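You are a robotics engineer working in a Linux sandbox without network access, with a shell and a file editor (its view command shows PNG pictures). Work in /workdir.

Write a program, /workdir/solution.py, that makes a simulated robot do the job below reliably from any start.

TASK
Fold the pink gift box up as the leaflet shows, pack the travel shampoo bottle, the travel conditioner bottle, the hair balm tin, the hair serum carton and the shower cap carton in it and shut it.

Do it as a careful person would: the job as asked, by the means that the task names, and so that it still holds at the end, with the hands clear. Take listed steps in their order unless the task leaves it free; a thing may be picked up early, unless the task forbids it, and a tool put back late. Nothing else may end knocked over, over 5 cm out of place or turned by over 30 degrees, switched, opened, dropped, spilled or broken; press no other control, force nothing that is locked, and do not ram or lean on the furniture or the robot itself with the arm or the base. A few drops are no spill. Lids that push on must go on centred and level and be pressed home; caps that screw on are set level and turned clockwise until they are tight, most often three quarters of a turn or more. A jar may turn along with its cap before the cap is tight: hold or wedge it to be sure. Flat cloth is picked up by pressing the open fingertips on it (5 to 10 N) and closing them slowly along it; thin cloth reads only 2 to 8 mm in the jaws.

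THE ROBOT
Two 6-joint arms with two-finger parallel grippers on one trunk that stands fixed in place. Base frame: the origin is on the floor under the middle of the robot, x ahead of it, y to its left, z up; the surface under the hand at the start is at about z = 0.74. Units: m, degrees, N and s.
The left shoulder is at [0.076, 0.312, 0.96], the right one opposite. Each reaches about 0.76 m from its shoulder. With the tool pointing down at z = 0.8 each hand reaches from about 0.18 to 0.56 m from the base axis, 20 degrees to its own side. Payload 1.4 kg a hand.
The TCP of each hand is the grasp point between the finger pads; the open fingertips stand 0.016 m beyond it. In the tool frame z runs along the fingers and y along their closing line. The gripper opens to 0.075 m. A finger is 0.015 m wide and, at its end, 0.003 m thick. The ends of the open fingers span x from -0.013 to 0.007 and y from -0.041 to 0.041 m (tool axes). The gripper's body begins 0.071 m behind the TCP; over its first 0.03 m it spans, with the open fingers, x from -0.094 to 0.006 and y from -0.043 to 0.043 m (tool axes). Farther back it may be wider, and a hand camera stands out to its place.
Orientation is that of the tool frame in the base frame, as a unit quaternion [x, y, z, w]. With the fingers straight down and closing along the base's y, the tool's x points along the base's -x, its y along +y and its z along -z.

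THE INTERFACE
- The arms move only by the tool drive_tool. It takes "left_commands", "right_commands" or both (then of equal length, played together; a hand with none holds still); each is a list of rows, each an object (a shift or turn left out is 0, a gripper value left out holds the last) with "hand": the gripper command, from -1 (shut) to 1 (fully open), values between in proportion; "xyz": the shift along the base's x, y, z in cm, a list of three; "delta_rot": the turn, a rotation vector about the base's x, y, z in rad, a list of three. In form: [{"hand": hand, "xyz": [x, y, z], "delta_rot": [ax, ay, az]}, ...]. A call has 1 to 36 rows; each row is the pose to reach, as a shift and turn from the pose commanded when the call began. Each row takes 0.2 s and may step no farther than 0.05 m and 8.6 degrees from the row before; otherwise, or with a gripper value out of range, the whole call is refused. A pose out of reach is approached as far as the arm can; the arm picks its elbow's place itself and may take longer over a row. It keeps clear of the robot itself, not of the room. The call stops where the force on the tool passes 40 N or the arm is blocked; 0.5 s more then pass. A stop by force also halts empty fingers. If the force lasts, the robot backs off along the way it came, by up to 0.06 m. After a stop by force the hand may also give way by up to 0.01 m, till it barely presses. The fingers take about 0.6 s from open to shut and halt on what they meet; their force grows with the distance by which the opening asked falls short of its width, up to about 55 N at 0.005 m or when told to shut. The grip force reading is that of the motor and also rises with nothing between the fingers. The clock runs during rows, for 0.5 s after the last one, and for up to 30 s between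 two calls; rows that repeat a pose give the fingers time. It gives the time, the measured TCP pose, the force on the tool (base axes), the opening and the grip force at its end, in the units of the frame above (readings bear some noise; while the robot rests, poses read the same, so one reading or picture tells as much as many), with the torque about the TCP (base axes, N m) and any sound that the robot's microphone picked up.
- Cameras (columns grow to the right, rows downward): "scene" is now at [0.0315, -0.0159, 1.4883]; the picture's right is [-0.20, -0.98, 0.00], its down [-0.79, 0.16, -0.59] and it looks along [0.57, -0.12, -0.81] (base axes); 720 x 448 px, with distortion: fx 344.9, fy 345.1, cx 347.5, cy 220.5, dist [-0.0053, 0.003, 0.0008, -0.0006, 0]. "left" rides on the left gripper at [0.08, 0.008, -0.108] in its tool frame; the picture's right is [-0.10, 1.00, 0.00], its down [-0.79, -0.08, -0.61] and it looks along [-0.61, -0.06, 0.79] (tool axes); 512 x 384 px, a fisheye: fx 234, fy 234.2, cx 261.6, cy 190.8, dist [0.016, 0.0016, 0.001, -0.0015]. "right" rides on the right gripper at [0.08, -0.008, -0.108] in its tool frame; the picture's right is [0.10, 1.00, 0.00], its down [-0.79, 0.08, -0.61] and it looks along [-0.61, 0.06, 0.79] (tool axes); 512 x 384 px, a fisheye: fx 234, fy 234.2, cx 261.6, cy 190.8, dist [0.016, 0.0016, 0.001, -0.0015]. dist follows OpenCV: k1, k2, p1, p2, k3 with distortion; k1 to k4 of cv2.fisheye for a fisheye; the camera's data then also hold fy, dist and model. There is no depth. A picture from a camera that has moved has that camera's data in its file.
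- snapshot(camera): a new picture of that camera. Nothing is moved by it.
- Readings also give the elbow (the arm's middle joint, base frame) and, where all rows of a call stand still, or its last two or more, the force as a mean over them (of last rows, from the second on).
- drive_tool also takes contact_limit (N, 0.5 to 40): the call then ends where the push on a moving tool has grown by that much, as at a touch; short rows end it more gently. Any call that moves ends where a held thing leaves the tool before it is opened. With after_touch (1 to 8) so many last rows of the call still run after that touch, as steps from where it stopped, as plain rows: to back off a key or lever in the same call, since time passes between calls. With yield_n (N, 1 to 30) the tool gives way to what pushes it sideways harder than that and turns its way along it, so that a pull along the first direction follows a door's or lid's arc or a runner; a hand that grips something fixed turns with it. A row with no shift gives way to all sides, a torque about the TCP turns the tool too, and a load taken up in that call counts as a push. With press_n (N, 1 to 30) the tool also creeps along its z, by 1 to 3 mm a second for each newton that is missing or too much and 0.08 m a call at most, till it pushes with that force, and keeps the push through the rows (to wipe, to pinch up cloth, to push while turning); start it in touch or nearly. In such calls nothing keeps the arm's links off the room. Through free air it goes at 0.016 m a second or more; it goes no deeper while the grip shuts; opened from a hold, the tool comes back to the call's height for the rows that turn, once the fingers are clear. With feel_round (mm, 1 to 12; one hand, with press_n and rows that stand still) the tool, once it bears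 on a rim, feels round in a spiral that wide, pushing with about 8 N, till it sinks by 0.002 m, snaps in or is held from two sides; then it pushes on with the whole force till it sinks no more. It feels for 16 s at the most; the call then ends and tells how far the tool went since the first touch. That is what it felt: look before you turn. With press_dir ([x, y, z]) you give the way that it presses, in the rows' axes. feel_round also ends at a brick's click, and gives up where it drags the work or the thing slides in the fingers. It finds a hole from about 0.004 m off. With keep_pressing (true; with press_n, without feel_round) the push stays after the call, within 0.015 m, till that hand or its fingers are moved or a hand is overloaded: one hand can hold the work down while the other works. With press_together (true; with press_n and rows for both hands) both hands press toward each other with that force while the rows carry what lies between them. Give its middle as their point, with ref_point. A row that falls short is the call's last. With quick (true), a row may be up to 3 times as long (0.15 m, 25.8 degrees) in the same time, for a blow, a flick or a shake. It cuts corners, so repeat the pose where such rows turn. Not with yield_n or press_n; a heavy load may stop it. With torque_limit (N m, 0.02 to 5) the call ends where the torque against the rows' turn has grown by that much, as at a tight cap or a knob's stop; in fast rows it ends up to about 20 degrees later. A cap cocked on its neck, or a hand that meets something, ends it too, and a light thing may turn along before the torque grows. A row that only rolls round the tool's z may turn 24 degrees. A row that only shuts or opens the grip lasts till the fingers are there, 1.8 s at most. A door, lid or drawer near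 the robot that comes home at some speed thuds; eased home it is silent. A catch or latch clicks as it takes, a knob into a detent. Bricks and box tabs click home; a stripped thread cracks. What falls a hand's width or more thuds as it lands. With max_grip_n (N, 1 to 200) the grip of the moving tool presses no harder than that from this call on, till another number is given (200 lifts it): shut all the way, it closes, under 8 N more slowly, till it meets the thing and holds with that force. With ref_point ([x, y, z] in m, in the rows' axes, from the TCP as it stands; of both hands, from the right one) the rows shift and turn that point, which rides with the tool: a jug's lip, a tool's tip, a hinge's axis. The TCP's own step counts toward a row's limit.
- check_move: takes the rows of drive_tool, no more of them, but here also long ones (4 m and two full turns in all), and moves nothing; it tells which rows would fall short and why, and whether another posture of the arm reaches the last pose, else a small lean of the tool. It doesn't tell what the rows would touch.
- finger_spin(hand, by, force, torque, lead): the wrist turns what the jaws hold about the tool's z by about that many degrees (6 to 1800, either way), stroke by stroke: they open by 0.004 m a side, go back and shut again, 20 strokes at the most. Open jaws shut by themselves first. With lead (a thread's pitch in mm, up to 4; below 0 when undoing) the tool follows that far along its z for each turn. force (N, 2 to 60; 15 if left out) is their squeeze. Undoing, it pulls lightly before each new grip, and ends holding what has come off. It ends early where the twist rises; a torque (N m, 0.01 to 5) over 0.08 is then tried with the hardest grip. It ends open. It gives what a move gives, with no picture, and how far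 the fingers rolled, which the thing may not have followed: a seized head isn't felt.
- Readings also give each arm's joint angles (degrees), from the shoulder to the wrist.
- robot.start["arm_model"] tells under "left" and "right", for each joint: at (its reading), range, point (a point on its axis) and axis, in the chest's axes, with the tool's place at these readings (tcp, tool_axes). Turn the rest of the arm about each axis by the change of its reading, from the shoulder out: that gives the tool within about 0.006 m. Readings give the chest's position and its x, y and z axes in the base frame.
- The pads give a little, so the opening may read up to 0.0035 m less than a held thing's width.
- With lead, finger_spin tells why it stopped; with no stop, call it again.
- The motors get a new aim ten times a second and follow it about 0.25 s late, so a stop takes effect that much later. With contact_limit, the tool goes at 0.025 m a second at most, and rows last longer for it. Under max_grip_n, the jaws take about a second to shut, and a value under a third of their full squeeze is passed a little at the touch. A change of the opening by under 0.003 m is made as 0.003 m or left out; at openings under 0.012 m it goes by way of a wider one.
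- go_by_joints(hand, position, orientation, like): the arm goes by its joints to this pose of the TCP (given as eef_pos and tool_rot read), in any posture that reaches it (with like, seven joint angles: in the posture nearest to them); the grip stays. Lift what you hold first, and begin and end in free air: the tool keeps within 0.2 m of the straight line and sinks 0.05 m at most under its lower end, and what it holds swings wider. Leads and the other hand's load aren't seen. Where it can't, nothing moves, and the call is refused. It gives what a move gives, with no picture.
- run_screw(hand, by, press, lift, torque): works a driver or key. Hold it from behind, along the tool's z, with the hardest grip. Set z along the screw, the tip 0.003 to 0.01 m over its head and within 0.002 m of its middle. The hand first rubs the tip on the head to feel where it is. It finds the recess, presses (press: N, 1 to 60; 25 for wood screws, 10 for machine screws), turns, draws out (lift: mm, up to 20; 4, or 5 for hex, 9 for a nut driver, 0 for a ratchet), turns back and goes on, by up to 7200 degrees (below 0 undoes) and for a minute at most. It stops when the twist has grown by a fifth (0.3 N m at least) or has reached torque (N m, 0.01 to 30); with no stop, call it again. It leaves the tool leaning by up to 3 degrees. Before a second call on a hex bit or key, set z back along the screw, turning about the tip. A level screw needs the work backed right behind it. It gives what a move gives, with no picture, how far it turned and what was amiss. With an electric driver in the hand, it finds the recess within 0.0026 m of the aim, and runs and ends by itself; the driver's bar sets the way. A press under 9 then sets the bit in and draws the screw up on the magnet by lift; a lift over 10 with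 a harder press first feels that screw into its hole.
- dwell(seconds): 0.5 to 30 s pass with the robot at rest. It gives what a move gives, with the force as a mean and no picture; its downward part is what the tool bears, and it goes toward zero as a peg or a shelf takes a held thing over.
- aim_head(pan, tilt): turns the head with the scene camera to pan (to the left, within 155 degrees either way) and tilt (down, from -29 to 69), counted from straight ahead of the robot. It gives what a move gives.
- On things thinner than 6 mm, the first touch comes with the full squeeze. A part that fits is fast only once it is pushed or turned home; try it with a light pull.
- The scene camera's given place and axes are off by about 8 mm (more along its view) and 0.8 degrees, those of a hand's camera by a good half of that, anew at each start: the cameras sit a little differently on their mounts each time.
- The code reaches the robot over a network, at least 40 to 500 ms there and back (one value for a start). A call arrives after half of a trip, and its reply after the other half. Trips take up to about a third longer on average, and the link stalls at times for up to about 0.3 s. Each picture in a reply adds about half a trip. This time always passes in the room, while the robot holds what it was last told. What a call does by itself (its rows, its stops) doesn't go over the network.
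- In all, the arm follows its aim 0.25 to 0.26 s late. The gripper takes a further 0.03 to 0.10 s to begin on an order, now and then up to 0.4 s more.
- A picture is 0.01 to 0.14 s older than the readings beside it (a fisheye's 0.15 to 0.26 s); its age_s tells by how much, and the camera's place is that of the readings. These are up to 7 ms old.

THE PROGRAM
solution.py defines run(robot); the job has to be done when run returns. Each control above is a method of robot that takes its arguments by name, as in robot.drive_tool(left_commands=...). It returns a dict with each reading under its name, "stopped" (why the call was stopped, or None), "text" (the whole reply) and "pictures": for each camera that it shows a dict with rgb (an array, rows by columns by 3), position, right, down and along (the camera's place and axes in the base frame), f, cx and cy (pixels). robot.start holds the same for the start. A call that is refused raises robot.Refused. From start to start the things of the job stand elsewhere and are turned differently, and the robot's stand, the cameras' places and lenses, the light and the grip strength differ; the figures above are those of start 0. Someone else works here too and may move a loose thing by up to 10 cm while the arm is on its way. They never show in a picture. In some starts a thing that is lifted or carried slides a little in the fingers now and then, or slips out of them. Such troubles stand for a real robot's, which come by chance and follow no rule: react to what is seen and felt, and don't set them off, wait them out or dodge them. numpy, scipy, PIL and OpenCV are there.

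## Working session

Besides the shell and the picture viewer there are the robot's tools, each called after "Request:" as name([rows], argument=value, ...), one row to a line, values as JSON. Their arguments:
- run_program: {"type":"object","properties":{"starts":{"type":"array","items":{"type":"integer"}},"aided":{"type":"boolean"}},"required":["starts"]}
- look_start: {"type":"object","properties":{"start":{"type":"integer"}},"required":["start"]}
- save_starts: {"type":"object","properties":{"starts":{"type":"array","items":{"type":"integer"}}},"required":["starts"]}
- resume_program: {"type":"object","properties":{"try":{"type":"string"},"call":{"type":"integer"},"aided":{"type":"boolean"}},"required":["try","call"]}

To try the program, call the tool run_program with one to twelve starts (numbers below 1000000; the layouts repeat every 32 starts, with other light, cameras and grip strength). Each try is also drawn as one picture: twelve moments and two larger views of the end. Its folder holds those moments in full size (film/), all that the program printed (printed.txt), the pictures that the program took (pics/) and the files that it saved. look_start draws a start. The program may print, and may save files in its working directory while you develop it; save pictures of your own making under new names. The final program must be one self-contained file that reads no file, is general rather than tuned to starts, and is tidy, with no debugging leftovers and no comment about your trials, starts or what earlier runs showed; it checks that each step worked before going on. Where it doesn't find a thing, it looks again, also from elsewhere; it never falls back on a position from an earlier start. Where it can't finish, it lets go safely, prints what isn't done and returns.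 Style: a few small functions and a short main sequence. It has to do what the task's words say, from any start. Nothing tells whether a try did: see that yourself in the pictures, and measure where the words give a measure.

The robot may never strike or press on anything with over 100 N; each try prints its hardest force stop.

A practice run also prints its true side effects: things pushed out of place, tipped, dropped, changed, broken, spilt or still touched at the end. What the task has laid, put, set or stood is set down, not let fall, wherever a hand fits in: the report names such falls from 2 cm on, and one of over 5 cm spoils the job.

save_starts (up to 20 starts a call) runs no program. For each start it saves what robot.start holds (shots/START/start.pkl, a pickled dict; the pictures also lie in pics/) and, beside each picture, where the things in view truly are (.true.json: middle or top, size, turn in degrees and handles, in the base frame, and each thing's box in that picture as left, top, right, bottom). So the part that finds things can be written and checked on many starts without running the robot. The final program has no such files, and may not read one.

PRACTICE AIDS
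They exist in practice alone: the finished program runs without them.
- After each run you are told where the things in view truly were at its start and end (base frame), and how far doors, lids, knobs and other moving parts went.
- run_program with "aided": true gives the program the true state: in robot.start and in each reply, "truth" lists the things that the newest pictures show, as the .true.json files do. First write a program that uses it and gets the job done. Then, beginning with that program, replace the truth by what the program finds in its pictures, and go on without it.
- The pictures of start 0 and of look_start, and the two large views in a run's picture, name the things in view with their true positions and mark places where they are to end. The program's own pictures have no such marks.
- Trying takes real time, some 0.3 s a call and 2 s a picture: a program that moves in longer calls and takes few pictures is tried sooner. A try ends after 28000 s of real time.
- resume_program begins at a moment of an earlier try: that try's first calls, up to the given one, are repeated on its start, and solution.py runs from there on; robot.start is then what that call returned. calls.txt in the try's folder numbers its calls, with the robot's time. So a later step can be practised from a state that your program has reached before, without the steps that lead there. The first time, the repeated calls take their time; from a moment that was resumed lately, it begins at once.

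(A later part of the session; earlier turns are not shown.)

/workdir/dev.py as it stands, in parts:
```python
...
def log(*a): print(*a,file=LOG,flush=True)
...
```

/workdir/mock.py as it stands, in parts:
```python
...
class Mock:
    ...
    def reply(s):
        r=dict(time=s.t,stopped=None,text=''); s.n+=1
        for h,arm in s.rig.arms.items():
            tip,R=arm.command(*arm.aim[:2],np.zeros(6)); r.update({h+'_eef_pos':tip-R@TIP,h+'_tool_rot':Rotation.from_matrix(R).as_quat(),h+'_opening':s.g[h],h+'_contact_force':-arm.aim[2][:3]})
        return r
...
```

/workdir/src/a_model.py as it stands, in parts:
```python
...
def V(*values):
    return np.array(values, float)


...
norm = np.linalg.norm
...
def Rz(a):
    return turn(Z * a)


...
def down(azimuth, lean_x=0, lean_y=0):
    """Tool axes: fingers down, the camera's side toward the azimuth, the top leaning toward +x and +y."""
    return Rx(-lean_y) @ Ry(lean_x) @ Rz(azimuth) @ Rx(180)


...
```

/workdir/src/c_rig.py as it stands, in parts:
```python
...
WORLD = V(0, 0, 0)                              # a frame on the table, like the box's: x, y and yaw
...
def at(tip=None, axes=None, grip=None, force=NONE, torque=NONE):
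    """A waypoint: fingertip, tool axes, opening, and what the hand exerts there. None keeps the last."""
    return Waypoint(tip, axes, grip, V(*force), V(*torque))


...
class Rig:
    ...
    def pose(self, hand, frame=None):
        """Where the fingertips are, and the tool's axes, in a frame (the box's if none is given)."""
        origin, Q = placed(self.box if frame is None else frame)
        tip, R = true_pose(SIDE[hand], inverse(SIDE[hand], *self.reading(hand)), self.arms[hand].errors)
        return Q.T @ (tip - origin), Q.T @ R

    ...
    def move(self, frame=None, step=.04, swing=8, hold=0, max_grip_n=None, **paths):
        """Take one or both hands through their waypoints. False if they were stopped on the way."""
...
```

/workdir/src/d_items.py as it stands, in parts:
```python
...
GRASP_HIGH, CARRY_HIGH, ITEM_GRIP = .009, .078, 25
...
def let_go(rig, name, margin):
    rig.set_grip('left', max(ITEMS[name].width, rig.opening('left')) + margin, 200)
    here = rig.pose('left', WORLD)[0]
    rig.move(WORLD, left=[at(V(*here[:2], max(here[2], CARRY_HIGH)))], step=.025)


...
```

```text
truly, at the end (base frame, m): pink gift box middle [0.4, 0.001, 0.741], turned 176.0 degrees; pink gift box inside top [0.4, -0.001, 0.743], turned 176.0 degrees; travel conditioner bottle middle [0.428, -0.005, 0.753], turned -5.0 degrees; hair balm tin middle [0.35, -0.024, 0.753], turned -109.0 degrees; blue switch cap middle [0.42, -0.55, 0.747], turned -90.0 degrees; red switch cap middle [0.45, -0.485, 0.747], turned -90.0 degrees; hairdryer fan motor middle [0.525, -0.565, 0.772], turned -90.0 degrees; teal hairdryer housing middle [0.424, -0.711, 0.767], turned -86.0 degrees; copper heater coil middle [0.575, -0.485, 0.774], turned -90.0 degrees; white lint filter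 middle [0.625, -0.565, 0.751], turned -90.0 degrees
truly, parts that move: pink gift box right side turns from 90 (shut) to 0 (open) degrees: 0 at the start, -0.1 to 142.4 on the way, 89.6 at the end; pink gift box right front ear turns from 90 (shut) to 0 (open) degrees: -0 at the start, -17.1 to 156.5 on the way, 89.6 at the end; pink gift box right back ear turns from 90 (shut) to 0 (open) degrees: 0 at the start, -17 to 166.5 on the way, 89.6 at the end; pink gift box front wall turns from 90 (shut) to 0 (open) degrees: -0 at the start, -0 to 90.8 on the way, 89.5 at the end; pink gift box wall top turns from 90 (shut) to 0 (open) degrees: -0 at the start, -0 to 97.5 on the way, 80.2 at the end; pink gift box back wall turns from 90 (shut) to 0 (open) degrees: -0 at the start, -0.5 to 90.5 on the way, 88.1 at the end; pink gift box right lid wing turns from 90 (shut) to 0 (open) degrees: 0 at the start, 0 to 172 on the way, 98 at the end; pink gift box inner wall turns from 90 (shut) to 0 (open) degrees: -0 at the start, -0 to 107.2 on the way, 98.8 at the end

start 93: the program ran to its end; ended at 980 s after 482 calls; force stops 0; side effects: none; picture: runs/083_start93/film.png
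truly, at the start (base frame, m): pink gift box middle [0.499, -0.244, 0.741], turned 173.0 degrees; travel shampoo bottle middle [0.599, -0.024, 0.75], turned -11.0 degrees; pink gift box inside top [0.499, -0.246, 0.743], turned 173.0 degrees; travel conditioner bottle middle [0.455, 0.058, 0.75], turned -16.0 degrees; hair balm tin middle [0.538, 0.215, 0.75], turned 12.0 degrees; hair serum carton middle [0.584, 0.105, 0.75], turned -79.0 degrees; shower cap carton middle [0.737, 0.053, 0.749], turned 101.0 degrees; pink gift box right front ear middle [0.398, -0.118, 0.741], turned to -0.0 degrees (shut 90.0, open 0.0); pink gift box right side middle [0.383, -0.23, 0.741], turned to 0.0 degrees (shut 90.0, open 0.0); pink gift box front wall middle [0.513, -0.134, 0.741], turned to -0.0 degrees (shut 90.0, open 0.0); pink gift box wall top middle [0.516, -0.106, 0.741], turned to -0.0 degrees (shut 90.0, open 0.0); pink gift box inner wall middle [0.519, -0.079, 0.741], turned to -0.0 degrees (shut 90.0, open 0.0); pink gift box right back ear middle [0.37, -0.34, 0.741], turned to 0.0 degrees (shut 90.0, open 0.0); pink gift box back wall middle [0.485, -0.355, 0.741], turned to -0.0 degrees (shut 90.0, open 0.0); pink gift box left front ear middle [0.628, -0.147, 0.741], turned to -0.0 degrees (shut 90.0, open 0.0); pink gift box right lid wing middle [0.366, -0.45, 0.741], turned to 0.0 degrees (shut 90.0, open 0.0)
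truly, at the end (base frame, m): pink gift box middle [0.405, 0.002, 0.741], turned 174.0 degrees; travel shampoo bottle middle [0.428, -0.052, 0.753], turned -5.0 degrees; pink gift box inside top [0.405, 0.0, 0.743], turned 174.0 degrees; travel conditioner bottle middle [0.435, -0.004, 0.753], turned -4.0 degrees; hair balm tin middle [0.355, -0.025, 0.753], turned -28.0 degrees; hair serum carton middle [0.441, 0.042, 0.753], turned -6.0 degrees; shower cap carton middle [0.368, 0.048, 0.752], turned 175.0 degrees; red switch cap middle [0.5, -0.685, 0.747], turned -90.0 degrees; blue switch cap middle [0.47, -0.75, 0.747], turned -90.0 degrees
truly, parts that move: pink gift box right front ear turns from 90 (shut) to 0 (open) degrees: -0 at the start, -12.6 to 156.7 on the way, 89.6 at the end; pink gift box right side turns from 90 (shut) to 0 (open) degrees: 0 at the start, -0.1 to 142.2 on the way, 89.6 at the end; pink gift box front wall turns from 90 (shut) to 0 (open) degrees: -0 at the start, -0 to 90.8 on the way, 89.5 at the end; pink gift box wall top turns from 90 (shut) to 0 (open) degrees: -0 at the start, -0.2 to 97.9 on the way, 81.9 at the end; pink gift box inner wall turns from 90 (shut) to 0 (open) degrees: -0 at the start, -0 to 108.6 on the way, 97.1 at the end; pink gift box right back ear turns from 90 (shut) to 0 (open) degrees: 0 at the start, -12.9 to 165.7 on the way, 89.5 at the end; pink gift box back wall turns from 90 (shut) to 0 (open) degrees: -0 at the start, -0.1 to 90.6 on the way, 87.6 at the end; pink gift box left front ear turns from 90 (shut) to 0 (open) degrees: -0 at the start, -7.4 to 154.7 on the way, 89.6 at the end
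```

```bash
cd /workdir && cat > ./ev <<'E'
#!/bin/bash
# ./ev RUN: troubles of each start of a dev run
for d in runs/$1_start*; do echo "${d##*/}: printed $(wc -c < $d/printed.txt); $(grep '^== end' $d/log.txt | cut -c1-110)"; grep -E "^== ->.*False|STOP|REFUSED|CRASH" $d/log.txt | grep -v "seat_front\|roll_front" | cut -c1-190 | sed 's/^/      /'; done
E
chmod +x ev; ./ev 083; echo; for d in runs/08[23]_start*; do awk -v d=${d##*/} '/^== [0-9]/{k=$2} /left the tool/&&/seat_front|roll_front/{print d, $1, $3}' $d/log.txt; done | head
```

```text
083_start82: printed 0; == end robot 826s real 1785s from 03:14:13
      140 296s attempt>fold_far_side:1281  l[-1 0 1]a0F[-1 0 -1]o0 |  STOP stopped in row 7 (left hand): the force on the tool passed its limit at 40 N (th
      == -> False LS16
083_start83: printed 0; == end robot 888s real 1749s from 03:16:46
      == -> False LS15
083_start84: printed 0; == end robot 878s real 1784s from 03:16:45
083_start85: printed 0; == end robot 935s real 1840s from 03:15:18
083_start86: printed 0; == end robot 828s real 1807s from 03:14:18
083_start87: printed 0; == end robot 799s real 1721s from 03:15:28
083_start88: printed 0; == end robot 732s real 1586s from 03:15:32
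083_start89: printed 0; == end robot 903s real 1777s from 03:16:39
083_start90: printed 0; == end robot 816s real 1866s from 03:14:18
083_start91: printed 0; == end robot 962s real 1932s from 03:14:17
083_start92: printed 0; == end robot 709s real 1563s from 03:15:32
      333 615s pick>grasp:963  l[1 0 -4]a0F[-1 0 0]o0 |  STOP stopped in row 3 (left hand): the held thing left the tool; the commanded pose i
083_start93: printed 0; == end robot 979s real 1858s from 03:16:45
      == -> False LS16

082_start79 225 fold_front_wall>roll_front_wall:1378
082_start81 207 fold_front_wall>roll_front_wall:1383
083_start88 178 fold_front_wall>roll_front_wall:1378
083_start88 181 fold_front_wall>roll_front_wall:1383
083_start91 217 fold_front_wall>roll_front_wall:1378
083_start93 231 fold_front_wall>roll_front_wall:1378
083_start93 234 fold_front_wall>roll_front_wall:1383
```

```bash
cd /workdir && sed -n '/^def outer_pad/,/^def sweep_ear/p' src/f_fold.py; awk '/^== 4 /{p=1} /^== 5 /{p=0} p' runs/083_start82/log.txt | cut -c1-170 | head -40
```

```text
def outer_pad(s, lean, x, z, push=0, lift=0, press=0, grip=OPEN, up=0):
    """The outer pad at a side's edge. It pushes inward and lifts, while the inner fingertip presses down."""
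    (y, slant), axes = SIDE_PUSH[s], down(90, s * lean)
    across = jaw(axes, s * X) * grip / 2
    w = touching(V(s * x, y, z), across - up * axes[:, 2], axes, grip, V(-s * push, push * slant, lift))
    return w._replace(force=w.force - press * Z, torque=w.torque + np.cross(across, press * Z))


def raise_side(rig, hand, s, held, up):
    """Stand up a side whose edge lies against the pad, and bend it over. True if it was bent far enough."""
    def at_edge(angle, lean, push, press=0, grip=OPEN):
        high = SIDE_HIGH * sin(angle) - .001 - .003 * (angle > 40)
        return outer_pad(s, lean, SIDE_X + SIDE_HIGH * cos(angle), high, push, 0, press, grip, up)

    def on_face(angle, push):
        x, z = SIDE_X + radius * cos(angle) + HALF * sin(angle), HALF + radius * sin(angle) - HALF * cos(angle)
        return outer_pad(s, 0, x, z, push * sin(angle), push * cos(angle), grip=.05)

    def reached():
        tip, axes = rig.pose(hand)
        x, _, z = (tip + jaw(axes, s * X) * rig.opening(hand) / 2) * (s, 1, 1) - (SIDE_X, 0, HALF)
        return heading((x, z)), np.hypot(x, z)

    other, more = OTHER[hand], 0
    rig.move(swing=4, **{other: [held(8)], hand: [at_edge(25, -3, 8, 2), at_edge(38, -12, 9, 3)]})
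    for angle, lean, push in ((52, -12, 8.5), (66, -8, 8), (80, -3, 7), (95, 0, 6)):
        if strayed(rig, hand, .035):
            return False
        waypoint = at_edge(angle, lean, push + more, grip=OPEN - (angle - 52) / 1800)
        rig.move(step=.008, **{other: [held(push + more)], hand: [waypoint]})
        behind = s * rig.lag(hand)[0]
        if angle > 60 and behind > .011:
            rig.move(step=.012, **{other: [held(5), held(2), held(0)],
                                   hand: [at_edge(35, -10, 6), at_edge(22, -3, 2), outer_pad(s, 0, EDGE + .01, .015)]})
            return False
        more = np.clip(more + 120 * behind, -2, 4)
    push, radius = 6 + more, np.clip(reached()[1] - .004, .024, .035)
    for angle in (110, 128, 149, 149, 149):
        if strayed(rig, hand, .03):
            return False
        rig.move(step=.008, hold=8 * (angle == 149), **{other: [held(push * sin(angle))], hand: [on_face(angle, push)]})
        short = angle - reached()[0]
        push = np.clip(push + (1.7 + .09 * short if angle < 149 else .3 * short), 3, 14)
    away = [outer_pad(s, 0, SIDE_X + .018, high, grip=.05) for high in (.04, .075)]
    rig.move(step=.015, **{other: [held(2), held(0)],
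                           hand: [on_face(130, .5 * push), on_face(110, .2 * push), on_face(90, 0), *away]})
    return short < 15


def lever_blank(rig, held):
    """Lift the far edge while the near side is held down. That bends the near crease, and the far edge stays up."""
    def pad(x, z, *forces, lean=5):
        return outer_pad(1, lean, x, z, *forces, grip=.06)

    def arc(angle, lift):
        span = EDGE + SIDE_X
        return pad(span * cos(angle) - SIDE_X, span * sin(angle), 8 * cos(angle) + sin(angle),
                   cos(angle) - 8 * sin(angle) + lift, lean=5 - angle / 2.7)

    for most in (45, 42, 40, 40):
        rig.move(step=.03, right=[pad(EDGE + .008, high) for high in (.04, .008, .003)] + [pad(EDGE + .008, 0, 0, -3)])
        rig.move(step=.006, left=[held(0), held(8)], right=[pad(EDGE, 0, 3, -3), pad(EDGE, 0, 8, -3)])
        rig.move(hold=5, left=[held(5.6)], right=[arc(angle, 2.5) for angle in np.linspace(7.5, most, 6)])
        if not strayed(rig, 'right'):
            rig.move(left=[held(push) for push in (6, 7, 8)], right=[arc(angle, 0) for angle in np.linspace(37, 12, 4)])
            if not strayed(rig, 'right'):
                rig.move(step=.015, left=[held(0)], right=[pad(.136, .048, lean=2)])
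                rig.folds['near side'] = 7
                return
        x, _, z = rig.pose('right')[0]
        rig.move(left=[held(0)], right=[pad(x + .06, z + .02, lean=-5), pad(EDGE + .015, .06)])


def side_stands(rig, s):
    rig.folds[f'{NAME[s]} side'] = 82
    locate(rig, f'{NAME[s]} side')
    return rig.folds[f'{NAME[s]} side'] > 60


def fold_far_side(rig):
    def held(push):
        return at(spot, force=(push / 2, -push * SIDE_PUSH[1][1] / 2, -23))

    spot = V(-.125, .05, .003)
    if not near(rig.box, FLAT_PLACE, .025):
        lay_out(rig)
    rig.travel('left', at(spot + .04 * Z, down(90, 0, 5), 0), clear=.07)
    rig.travel('right', outer_pad(1, 5, EDGE + .012, .05, grip=.06), clear=.07)
    if not locate(rig):
        return False
    rig.move(step=.03, left=[at(spot + .04 * Z), at(spot + .008 * Z), at()]
             + [at(spot, force=-press * Z) for press in (3, 8, 13, 18, 22)])
    if 'near side' not in rig.folds:
        lever_blank(rig, held)
    rig.move(step=.015, right=[outer_pad(1, lean, EDGE + .012, z) for lean, z in ((4, .045), (12, .02), (12, .002))])
    rig.move(step=.006, left=[held(0), held(7)], right=[outer_pad(1, 12, EDGE - .002, .003, push) for push in (3, 7)])
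    raised = raise_side(rig, 'right', 1, held, .016)
    if raised:
        rig.move(step=.01, left=[at(spot), at(spot + .03 * Z)])
    return raised and side_stands(rig, 1)


def fold_near_side(rig):
    def held(push):
        return holding(rig, (-push / 2, -push * SIDE_PUSH[-1][1] / 2, -20))

    take(rig, 'far side', FLAT_PLACE)
    rig.folds['far side'] = 89
    rig.travel('left', outer_pad(-1, 2, EDGE + .01, .04), clear=.05)
    rig.move(step=.03, left=[outer_pad(-1, 2, EDGE + .01, high) for high in (.02, .01, .003)]
             + [outer_pad(-1, 2, EDGE + .01, 0, 0, -3)])
    rig.move(step=.006, right=[held(0), held(8)],
             left=[outer_pad(-1, 2, EDGE - .002, .001, push, -2) for push in (3, 8)])
    return raise_side(rig, 'left', -1, held, .013) and side_stands(rig, -1)


def sweep_ear(rig, hand, s, end, axes, most=152):
== 4 fold the far side call 136 robot 286s real 631s
137 291s fold_far_side>travel:693  l[0 -1 2]a1F[0 0 0]o0 | 
138 294s fold_far_side>travel:693  r[1 -1 1]a0F[3 0 0]o60 | 
139 294s locate>view:713 scene  | 
  = locate err[-13 4 0] 
140 296s attempt>fold_far_side:1281  l[-1 0 1]a0F[-1 0 -1]o0 |  STOP stopped in row 7 (left hand): the force on the tool passed its limit at 40 N (th
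141 297s lever_blank>settle:673  r[0 0 0]a0F[0 0 1]o60 | 
142 299s fold_far_side>lever_blank:1251  r[0 -2 1]a0F[-2 0 -4]o60 | 
143 300s lever_blank>settle:673  l[0 0 0]a0F[0 0 0]o0 | 
144 302s fold_far_side>lever_blank:1252  l[1 1 -2]a1F[3 -1 -21]o0 r[-4 2 1]a1F[-9 3 -3]o60 | 
145 306s fold_far_side>lever_blank:1253  l[0 2 -2]a1F[3 -2 -22]o0 r[-4 2 1]a1F[-6 2 -3]o60 | box[-13 -3 66 1 44] RS43 LS6 BW12 LID5 bw-34
146 307s fold_far_side>lever_blank:1255  l[1 2 -3]a1F[4 0 -20]o0 r[-5 1 1]a1F[-5 3 -2]o60 | box[11 -4 21 0 12] RS12 LS2 BW2 FW2 LID2 bw-10
147 308s fold_far_side>lever_blank:1257  l[-1 1 -3]a1F[2 1 -23]o0 r[2 -1 0]a1F[1 0 0]o60 | box[12 -4 17 0 10] RS10 bw-8
148 310s attempt>fold_far_side:1285  r[1 0 3]a0F[0 0 -1]o75 | box[13 -4 10 0 5] RS5 bw-4
149 312s attempt>fold_far_side:1286  l[1 2 -3]a1F[3 0 -23]o0 r[-5 5 0]a1F[-10 1 0]o75 | 
150 314s fold_far_side>raise_side:1215  l[1 2 -3]a1F[4 -2 -22]o0 r[-4 6 4]a2F[-9 3 -6]o75 | box[13 -4 1 0 0] LS34 RS-0 BW0 bw0
151 315s fold_far_side>raise_side:1220  l[1 2 -3]a1F[5 -2 -22]o0 r[4 6 3]a2F[-8 3 -1]o75 | box[13 -4 3 0 1]
152 316s fold_far_side>raise_side:1220  l[1 2 -3]a1F[5 -2 -22]o0 r[11 5 6]a3F[-10 3 0]o68 | box[13 -4 6 0 3] LS38 RS3 bw-2
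153 318s fold_far_side>raise_side:1223  l[-1 1 -3]a0F[0 0 -22]o0 r[0 2 1]a1F[-1 -1 0]o75 | box[13 -4 3 0 1] LS16 RS1
== -> False LS16
154 320s attempt>stand_back:1178  l[2 -1 5]a0F[-1 2 -1]o0 r[0 0 0]a0F[0 0 1]o75 | bw0
155 321s attempt>stand_back:1178  l[0 2 -1]a0F[-1 2 0]o0 r[-1 -1 -4]a0F[-1 0 0]o75 | RS8
156 322s attempt>stand_back:1178  l[0 1 -2]a0F[0 2 0]o0 r[-1 0 -4]a0F[-3 -1 1]o75 | 
157 326s park>travel:693  l[-1 0 1]a0F[2 2 1]o75 | 
158 329s park>travel:693  r[1 2 -2]a0F[1 -1 0]o75 | 
159 329s locate>view:713 scene  | 
  = locate err[-13 4 0] 
== 4 fold the far side call 159 robot 329s real 709s
160 334s fold_far_side>travel:693  l[1 1 6]a0F[0 1 -1]o0 | 
161 337s fold_far_side>travel:693  r[-1 1 2]a1F[3 0 0]o60 | 
162 337s locate>view:713 scene  | 
  = locate err[-13 4 0] 
163 340s attempt>fold_far_side:1281  l[0 2 -2]a0F[0 0 -21]o0 | box[13 -4 7 0 3] RS3 bw-2
164 342s attempt>fold_far_side:1285  r[0 1 3]a1F[-2 0 -1]o75 | 
165 344s attempt>fold_far_side:1286  l[2 2 -3]a1F[4 -2 -22]o0 r[-11 5 1]a3F[-8 2 0]o75 | box[13 -4 5 0 2] LS23
166 346s fold_far_side>raise_side:1215  l[2 2 -3]a1F[4 -2 -21]o0 r[-9 6 3]a3F[-7 3 -7]o74 | box[13 -4 1 0 0] LS47 RS-0 bw0
167 347s fold_far_side>raise_side:1220  l[2 2 -3]a1F[5 -2 -22]o0 r[-3 7 1]a2F[-9 1 -2]o75 | LS50
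168 348s fold_far_side>raise_side:1220  l[2 2 -3]a1F[4 -3 -22]o0 r[-6 6 3]a2F[-5 2 -3]o68 | LS69
169 349s fold_far_side>raise_side:1220  l[2 2 -3]a1F[4 0 -22]o0 r[-11 6 3]a2F[-2 1 -2]o60 | LS90
170 350s fold_far_side>raise_side:1220  l[1 3 -3]a1F[3 -1 -21]o0 r[2 6 4]a2F[-2 0 -1]o51 | box[13 -4 3 0 1]
```

```bash
cd /workdir && grep -h -B3 -A4 "passed its limit" runs/080_start*/log.txt | cut -c1-150
```

```text
116 238s fold_far_side>travel:692  r[0 0 2]a0F[4 1 -1]o60 | 
117 238s locate>view:712 scene  | 
  = locate err[12 -9 0] 
118 240s attempt>fold_far_side:1270  l[-1 2 1]a0F[1 -1 0]o0 |  STOP stopped in row 7 (left hand): the force on the tool passed its limit at 40 N (th
119 241s lever_blank>settle:672  r[0 0 0]a0F[1 0 0]o60 | 
120 243s fold_far_side>lever_blank:1240  r[-1 0 1]a0F[2 0 -4]o60 | 
121 244s lever_blank>settle:672  l[0 0 0]a0F[0 0 0]o0 | 
122 247s fold_far_side>lever_blank:1241  l[-2 3 -3]a1F[3 -1 -23]o0 r[-4 2 0]a1F[-6 4 -4]o61 | 
--
88 198s fold_far_side>travel:692  r[-1 -1 1]a0F[3 1 0]o60 | 
89 198s locate>view:712 scene  | 
  = locate err[1 -3 0] 
90 201s attempt>fold_far_side:1270  l[-1 2 1]a0F[2 -1 0]o0 |  STOP stopped in row 7 (left hand): the force on the tool passed its limit at 40 N (th
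91 202s lever_blank>settle:672  r[0 0 0]a0F[0 0 0]o60 | 
92 203s fold_far_side>lever_blank:1240  r[-2 -2 0]a1F[0 0 -5]o60 | 
93 204s lever_blank>settle:672  l[0 0 0]a0F[0 1 0]o0 | 
94 207s fold_far_side>lever_blank:1241  l[-1 3 -3]a1F[3 0 -20]o0 r[-5 2 0]a1F[-5 5 -3]o61 | 
--
== -> True RS90 LS89 RF90 LF90 RB94 LB92 FW90 WT81 IW100 BW38 LID10
== 12 fold the far wing call 225 robot 443s real 851s
226 446s take>carry:1140  l[-3 5 -6]a1F[-2 2 1]o8 | box[3 0 4 0 1] bw35
227 448s take>carry:1142  l[-5 3 -6]a1F[-1 -1 0]o8 | box[-1 -2 2 0 0] LB89 STOP stopped in row 10 (left hand): the force on the tool passed its limit 
228 448s locate>view:712 scene  | 
  = locate err[-2 -8 0] 
229 450s roll_wing>settle:672  r[0 0 0]a0F[0 0 0]o0 | box[2 8 2 0 0]
230 453s attempt>roll_wing:1486  r[0 0 -1]a0F[3 0 2]o75 | 
```

```bash
cd /workdir && cat > tmp/drop.py <<'E'


_put=put; DROPPED=set()
def put(rig,name,place,lean,floor=0,margin=.02):
    if floor and name not in DROPPED:
        DROPPED.add(name)
        rng=np.random.default_rng(int(rig.reply['time']*10))
        here,axes=rig.pose('left',WORLD); goal=V(*place[:2],CARRY_HIGH); here=V(*here[:2],CARRY_HIGH)
        d=norm(goal-here); frac=1-rng.uniform(0,min(d,.16))/d
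        end=Rz(place[2])@down(180,-lean)
        mid=Rotation.from_rotvec(Rotation.from_matrix(end@axes.T).as_rotvec()*frac).as_matrix()@axes
        rig.move(WORLD,left=[at(here+(goal-here)*frac,mid)],step=.03,max_grip_n=ITEM_GRIP)
        log('== DROP',name)
        let_go(rig,name,.02)
        return False
    return _put(rig,name,place,lean,floor,margin)
E
grep -n "CARRY_HIGH =\|GRASP_HIGH\s*[,=].*=\|^GRASP_HIGH\|^ITEM_GRIP" src/*.py; sed -n '/    def move/,/    def rows/p' src/c_rig.py; ./mk -x tmp/drop.py && echo built
```

```text
src/d_items.py:5:GRASP_HIGH, CARRY_HIGH, ITEM_GRIP = .009, .078, 25
    def move(self, frame=None, step=.04, swing=8, hold=0, max_grip_n=None, **paths):
        """Take one or both hands through their waypoints. False if they were stopped on the way."""
        origin, Q = placed(self.box if frame is None else frame)
        for hand in paths:
            if self.arms[hand].upset:
                self.settle(hand)
        legs, aims = [], {hand: self.arms[hand].aim for hand in paths}
        for i in range(max(map(len, paths.values()))):
            points = {hand: path[min(i, len(path) - 1)] for hand, path in paths.items()}
            aims = {hand: (aims[hand][0] if w.tip is None else origin + Q @ w.tip,
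                           aims[hand][1] if w.axes is None else Q @ w.axes,
                           np.r_[Q @ w.force, Q @ w.torque]) for hand, w in points.items()}
            legs.append((aims, {hand: w.grip for hand, w in points.items()}))
        for _ in range(4):
            rows = [(i, row, grips) for i, (aims, grips) in enumerate(legs) for row in self.rows(aims, step, swing)]
            pushing = {hand: arm.aim for hand, arm in self.arms.items() if arm.aim[2].any()}
            leg = self.play(rows + rows[-1:] * hold, {'max_grip_n': max_grip_n} if max_grip_n else {})
            self.stopped = leg is not None
            if max_grip_n or 'left the tool' not in (self.reply['stopped'] or ''):
                break
            legs = [({**pushing, **aims}, grips) for aims, grips in legs[leg:]]
        return not self.stopped

    def rows(self, aims, step, swing):
built
```

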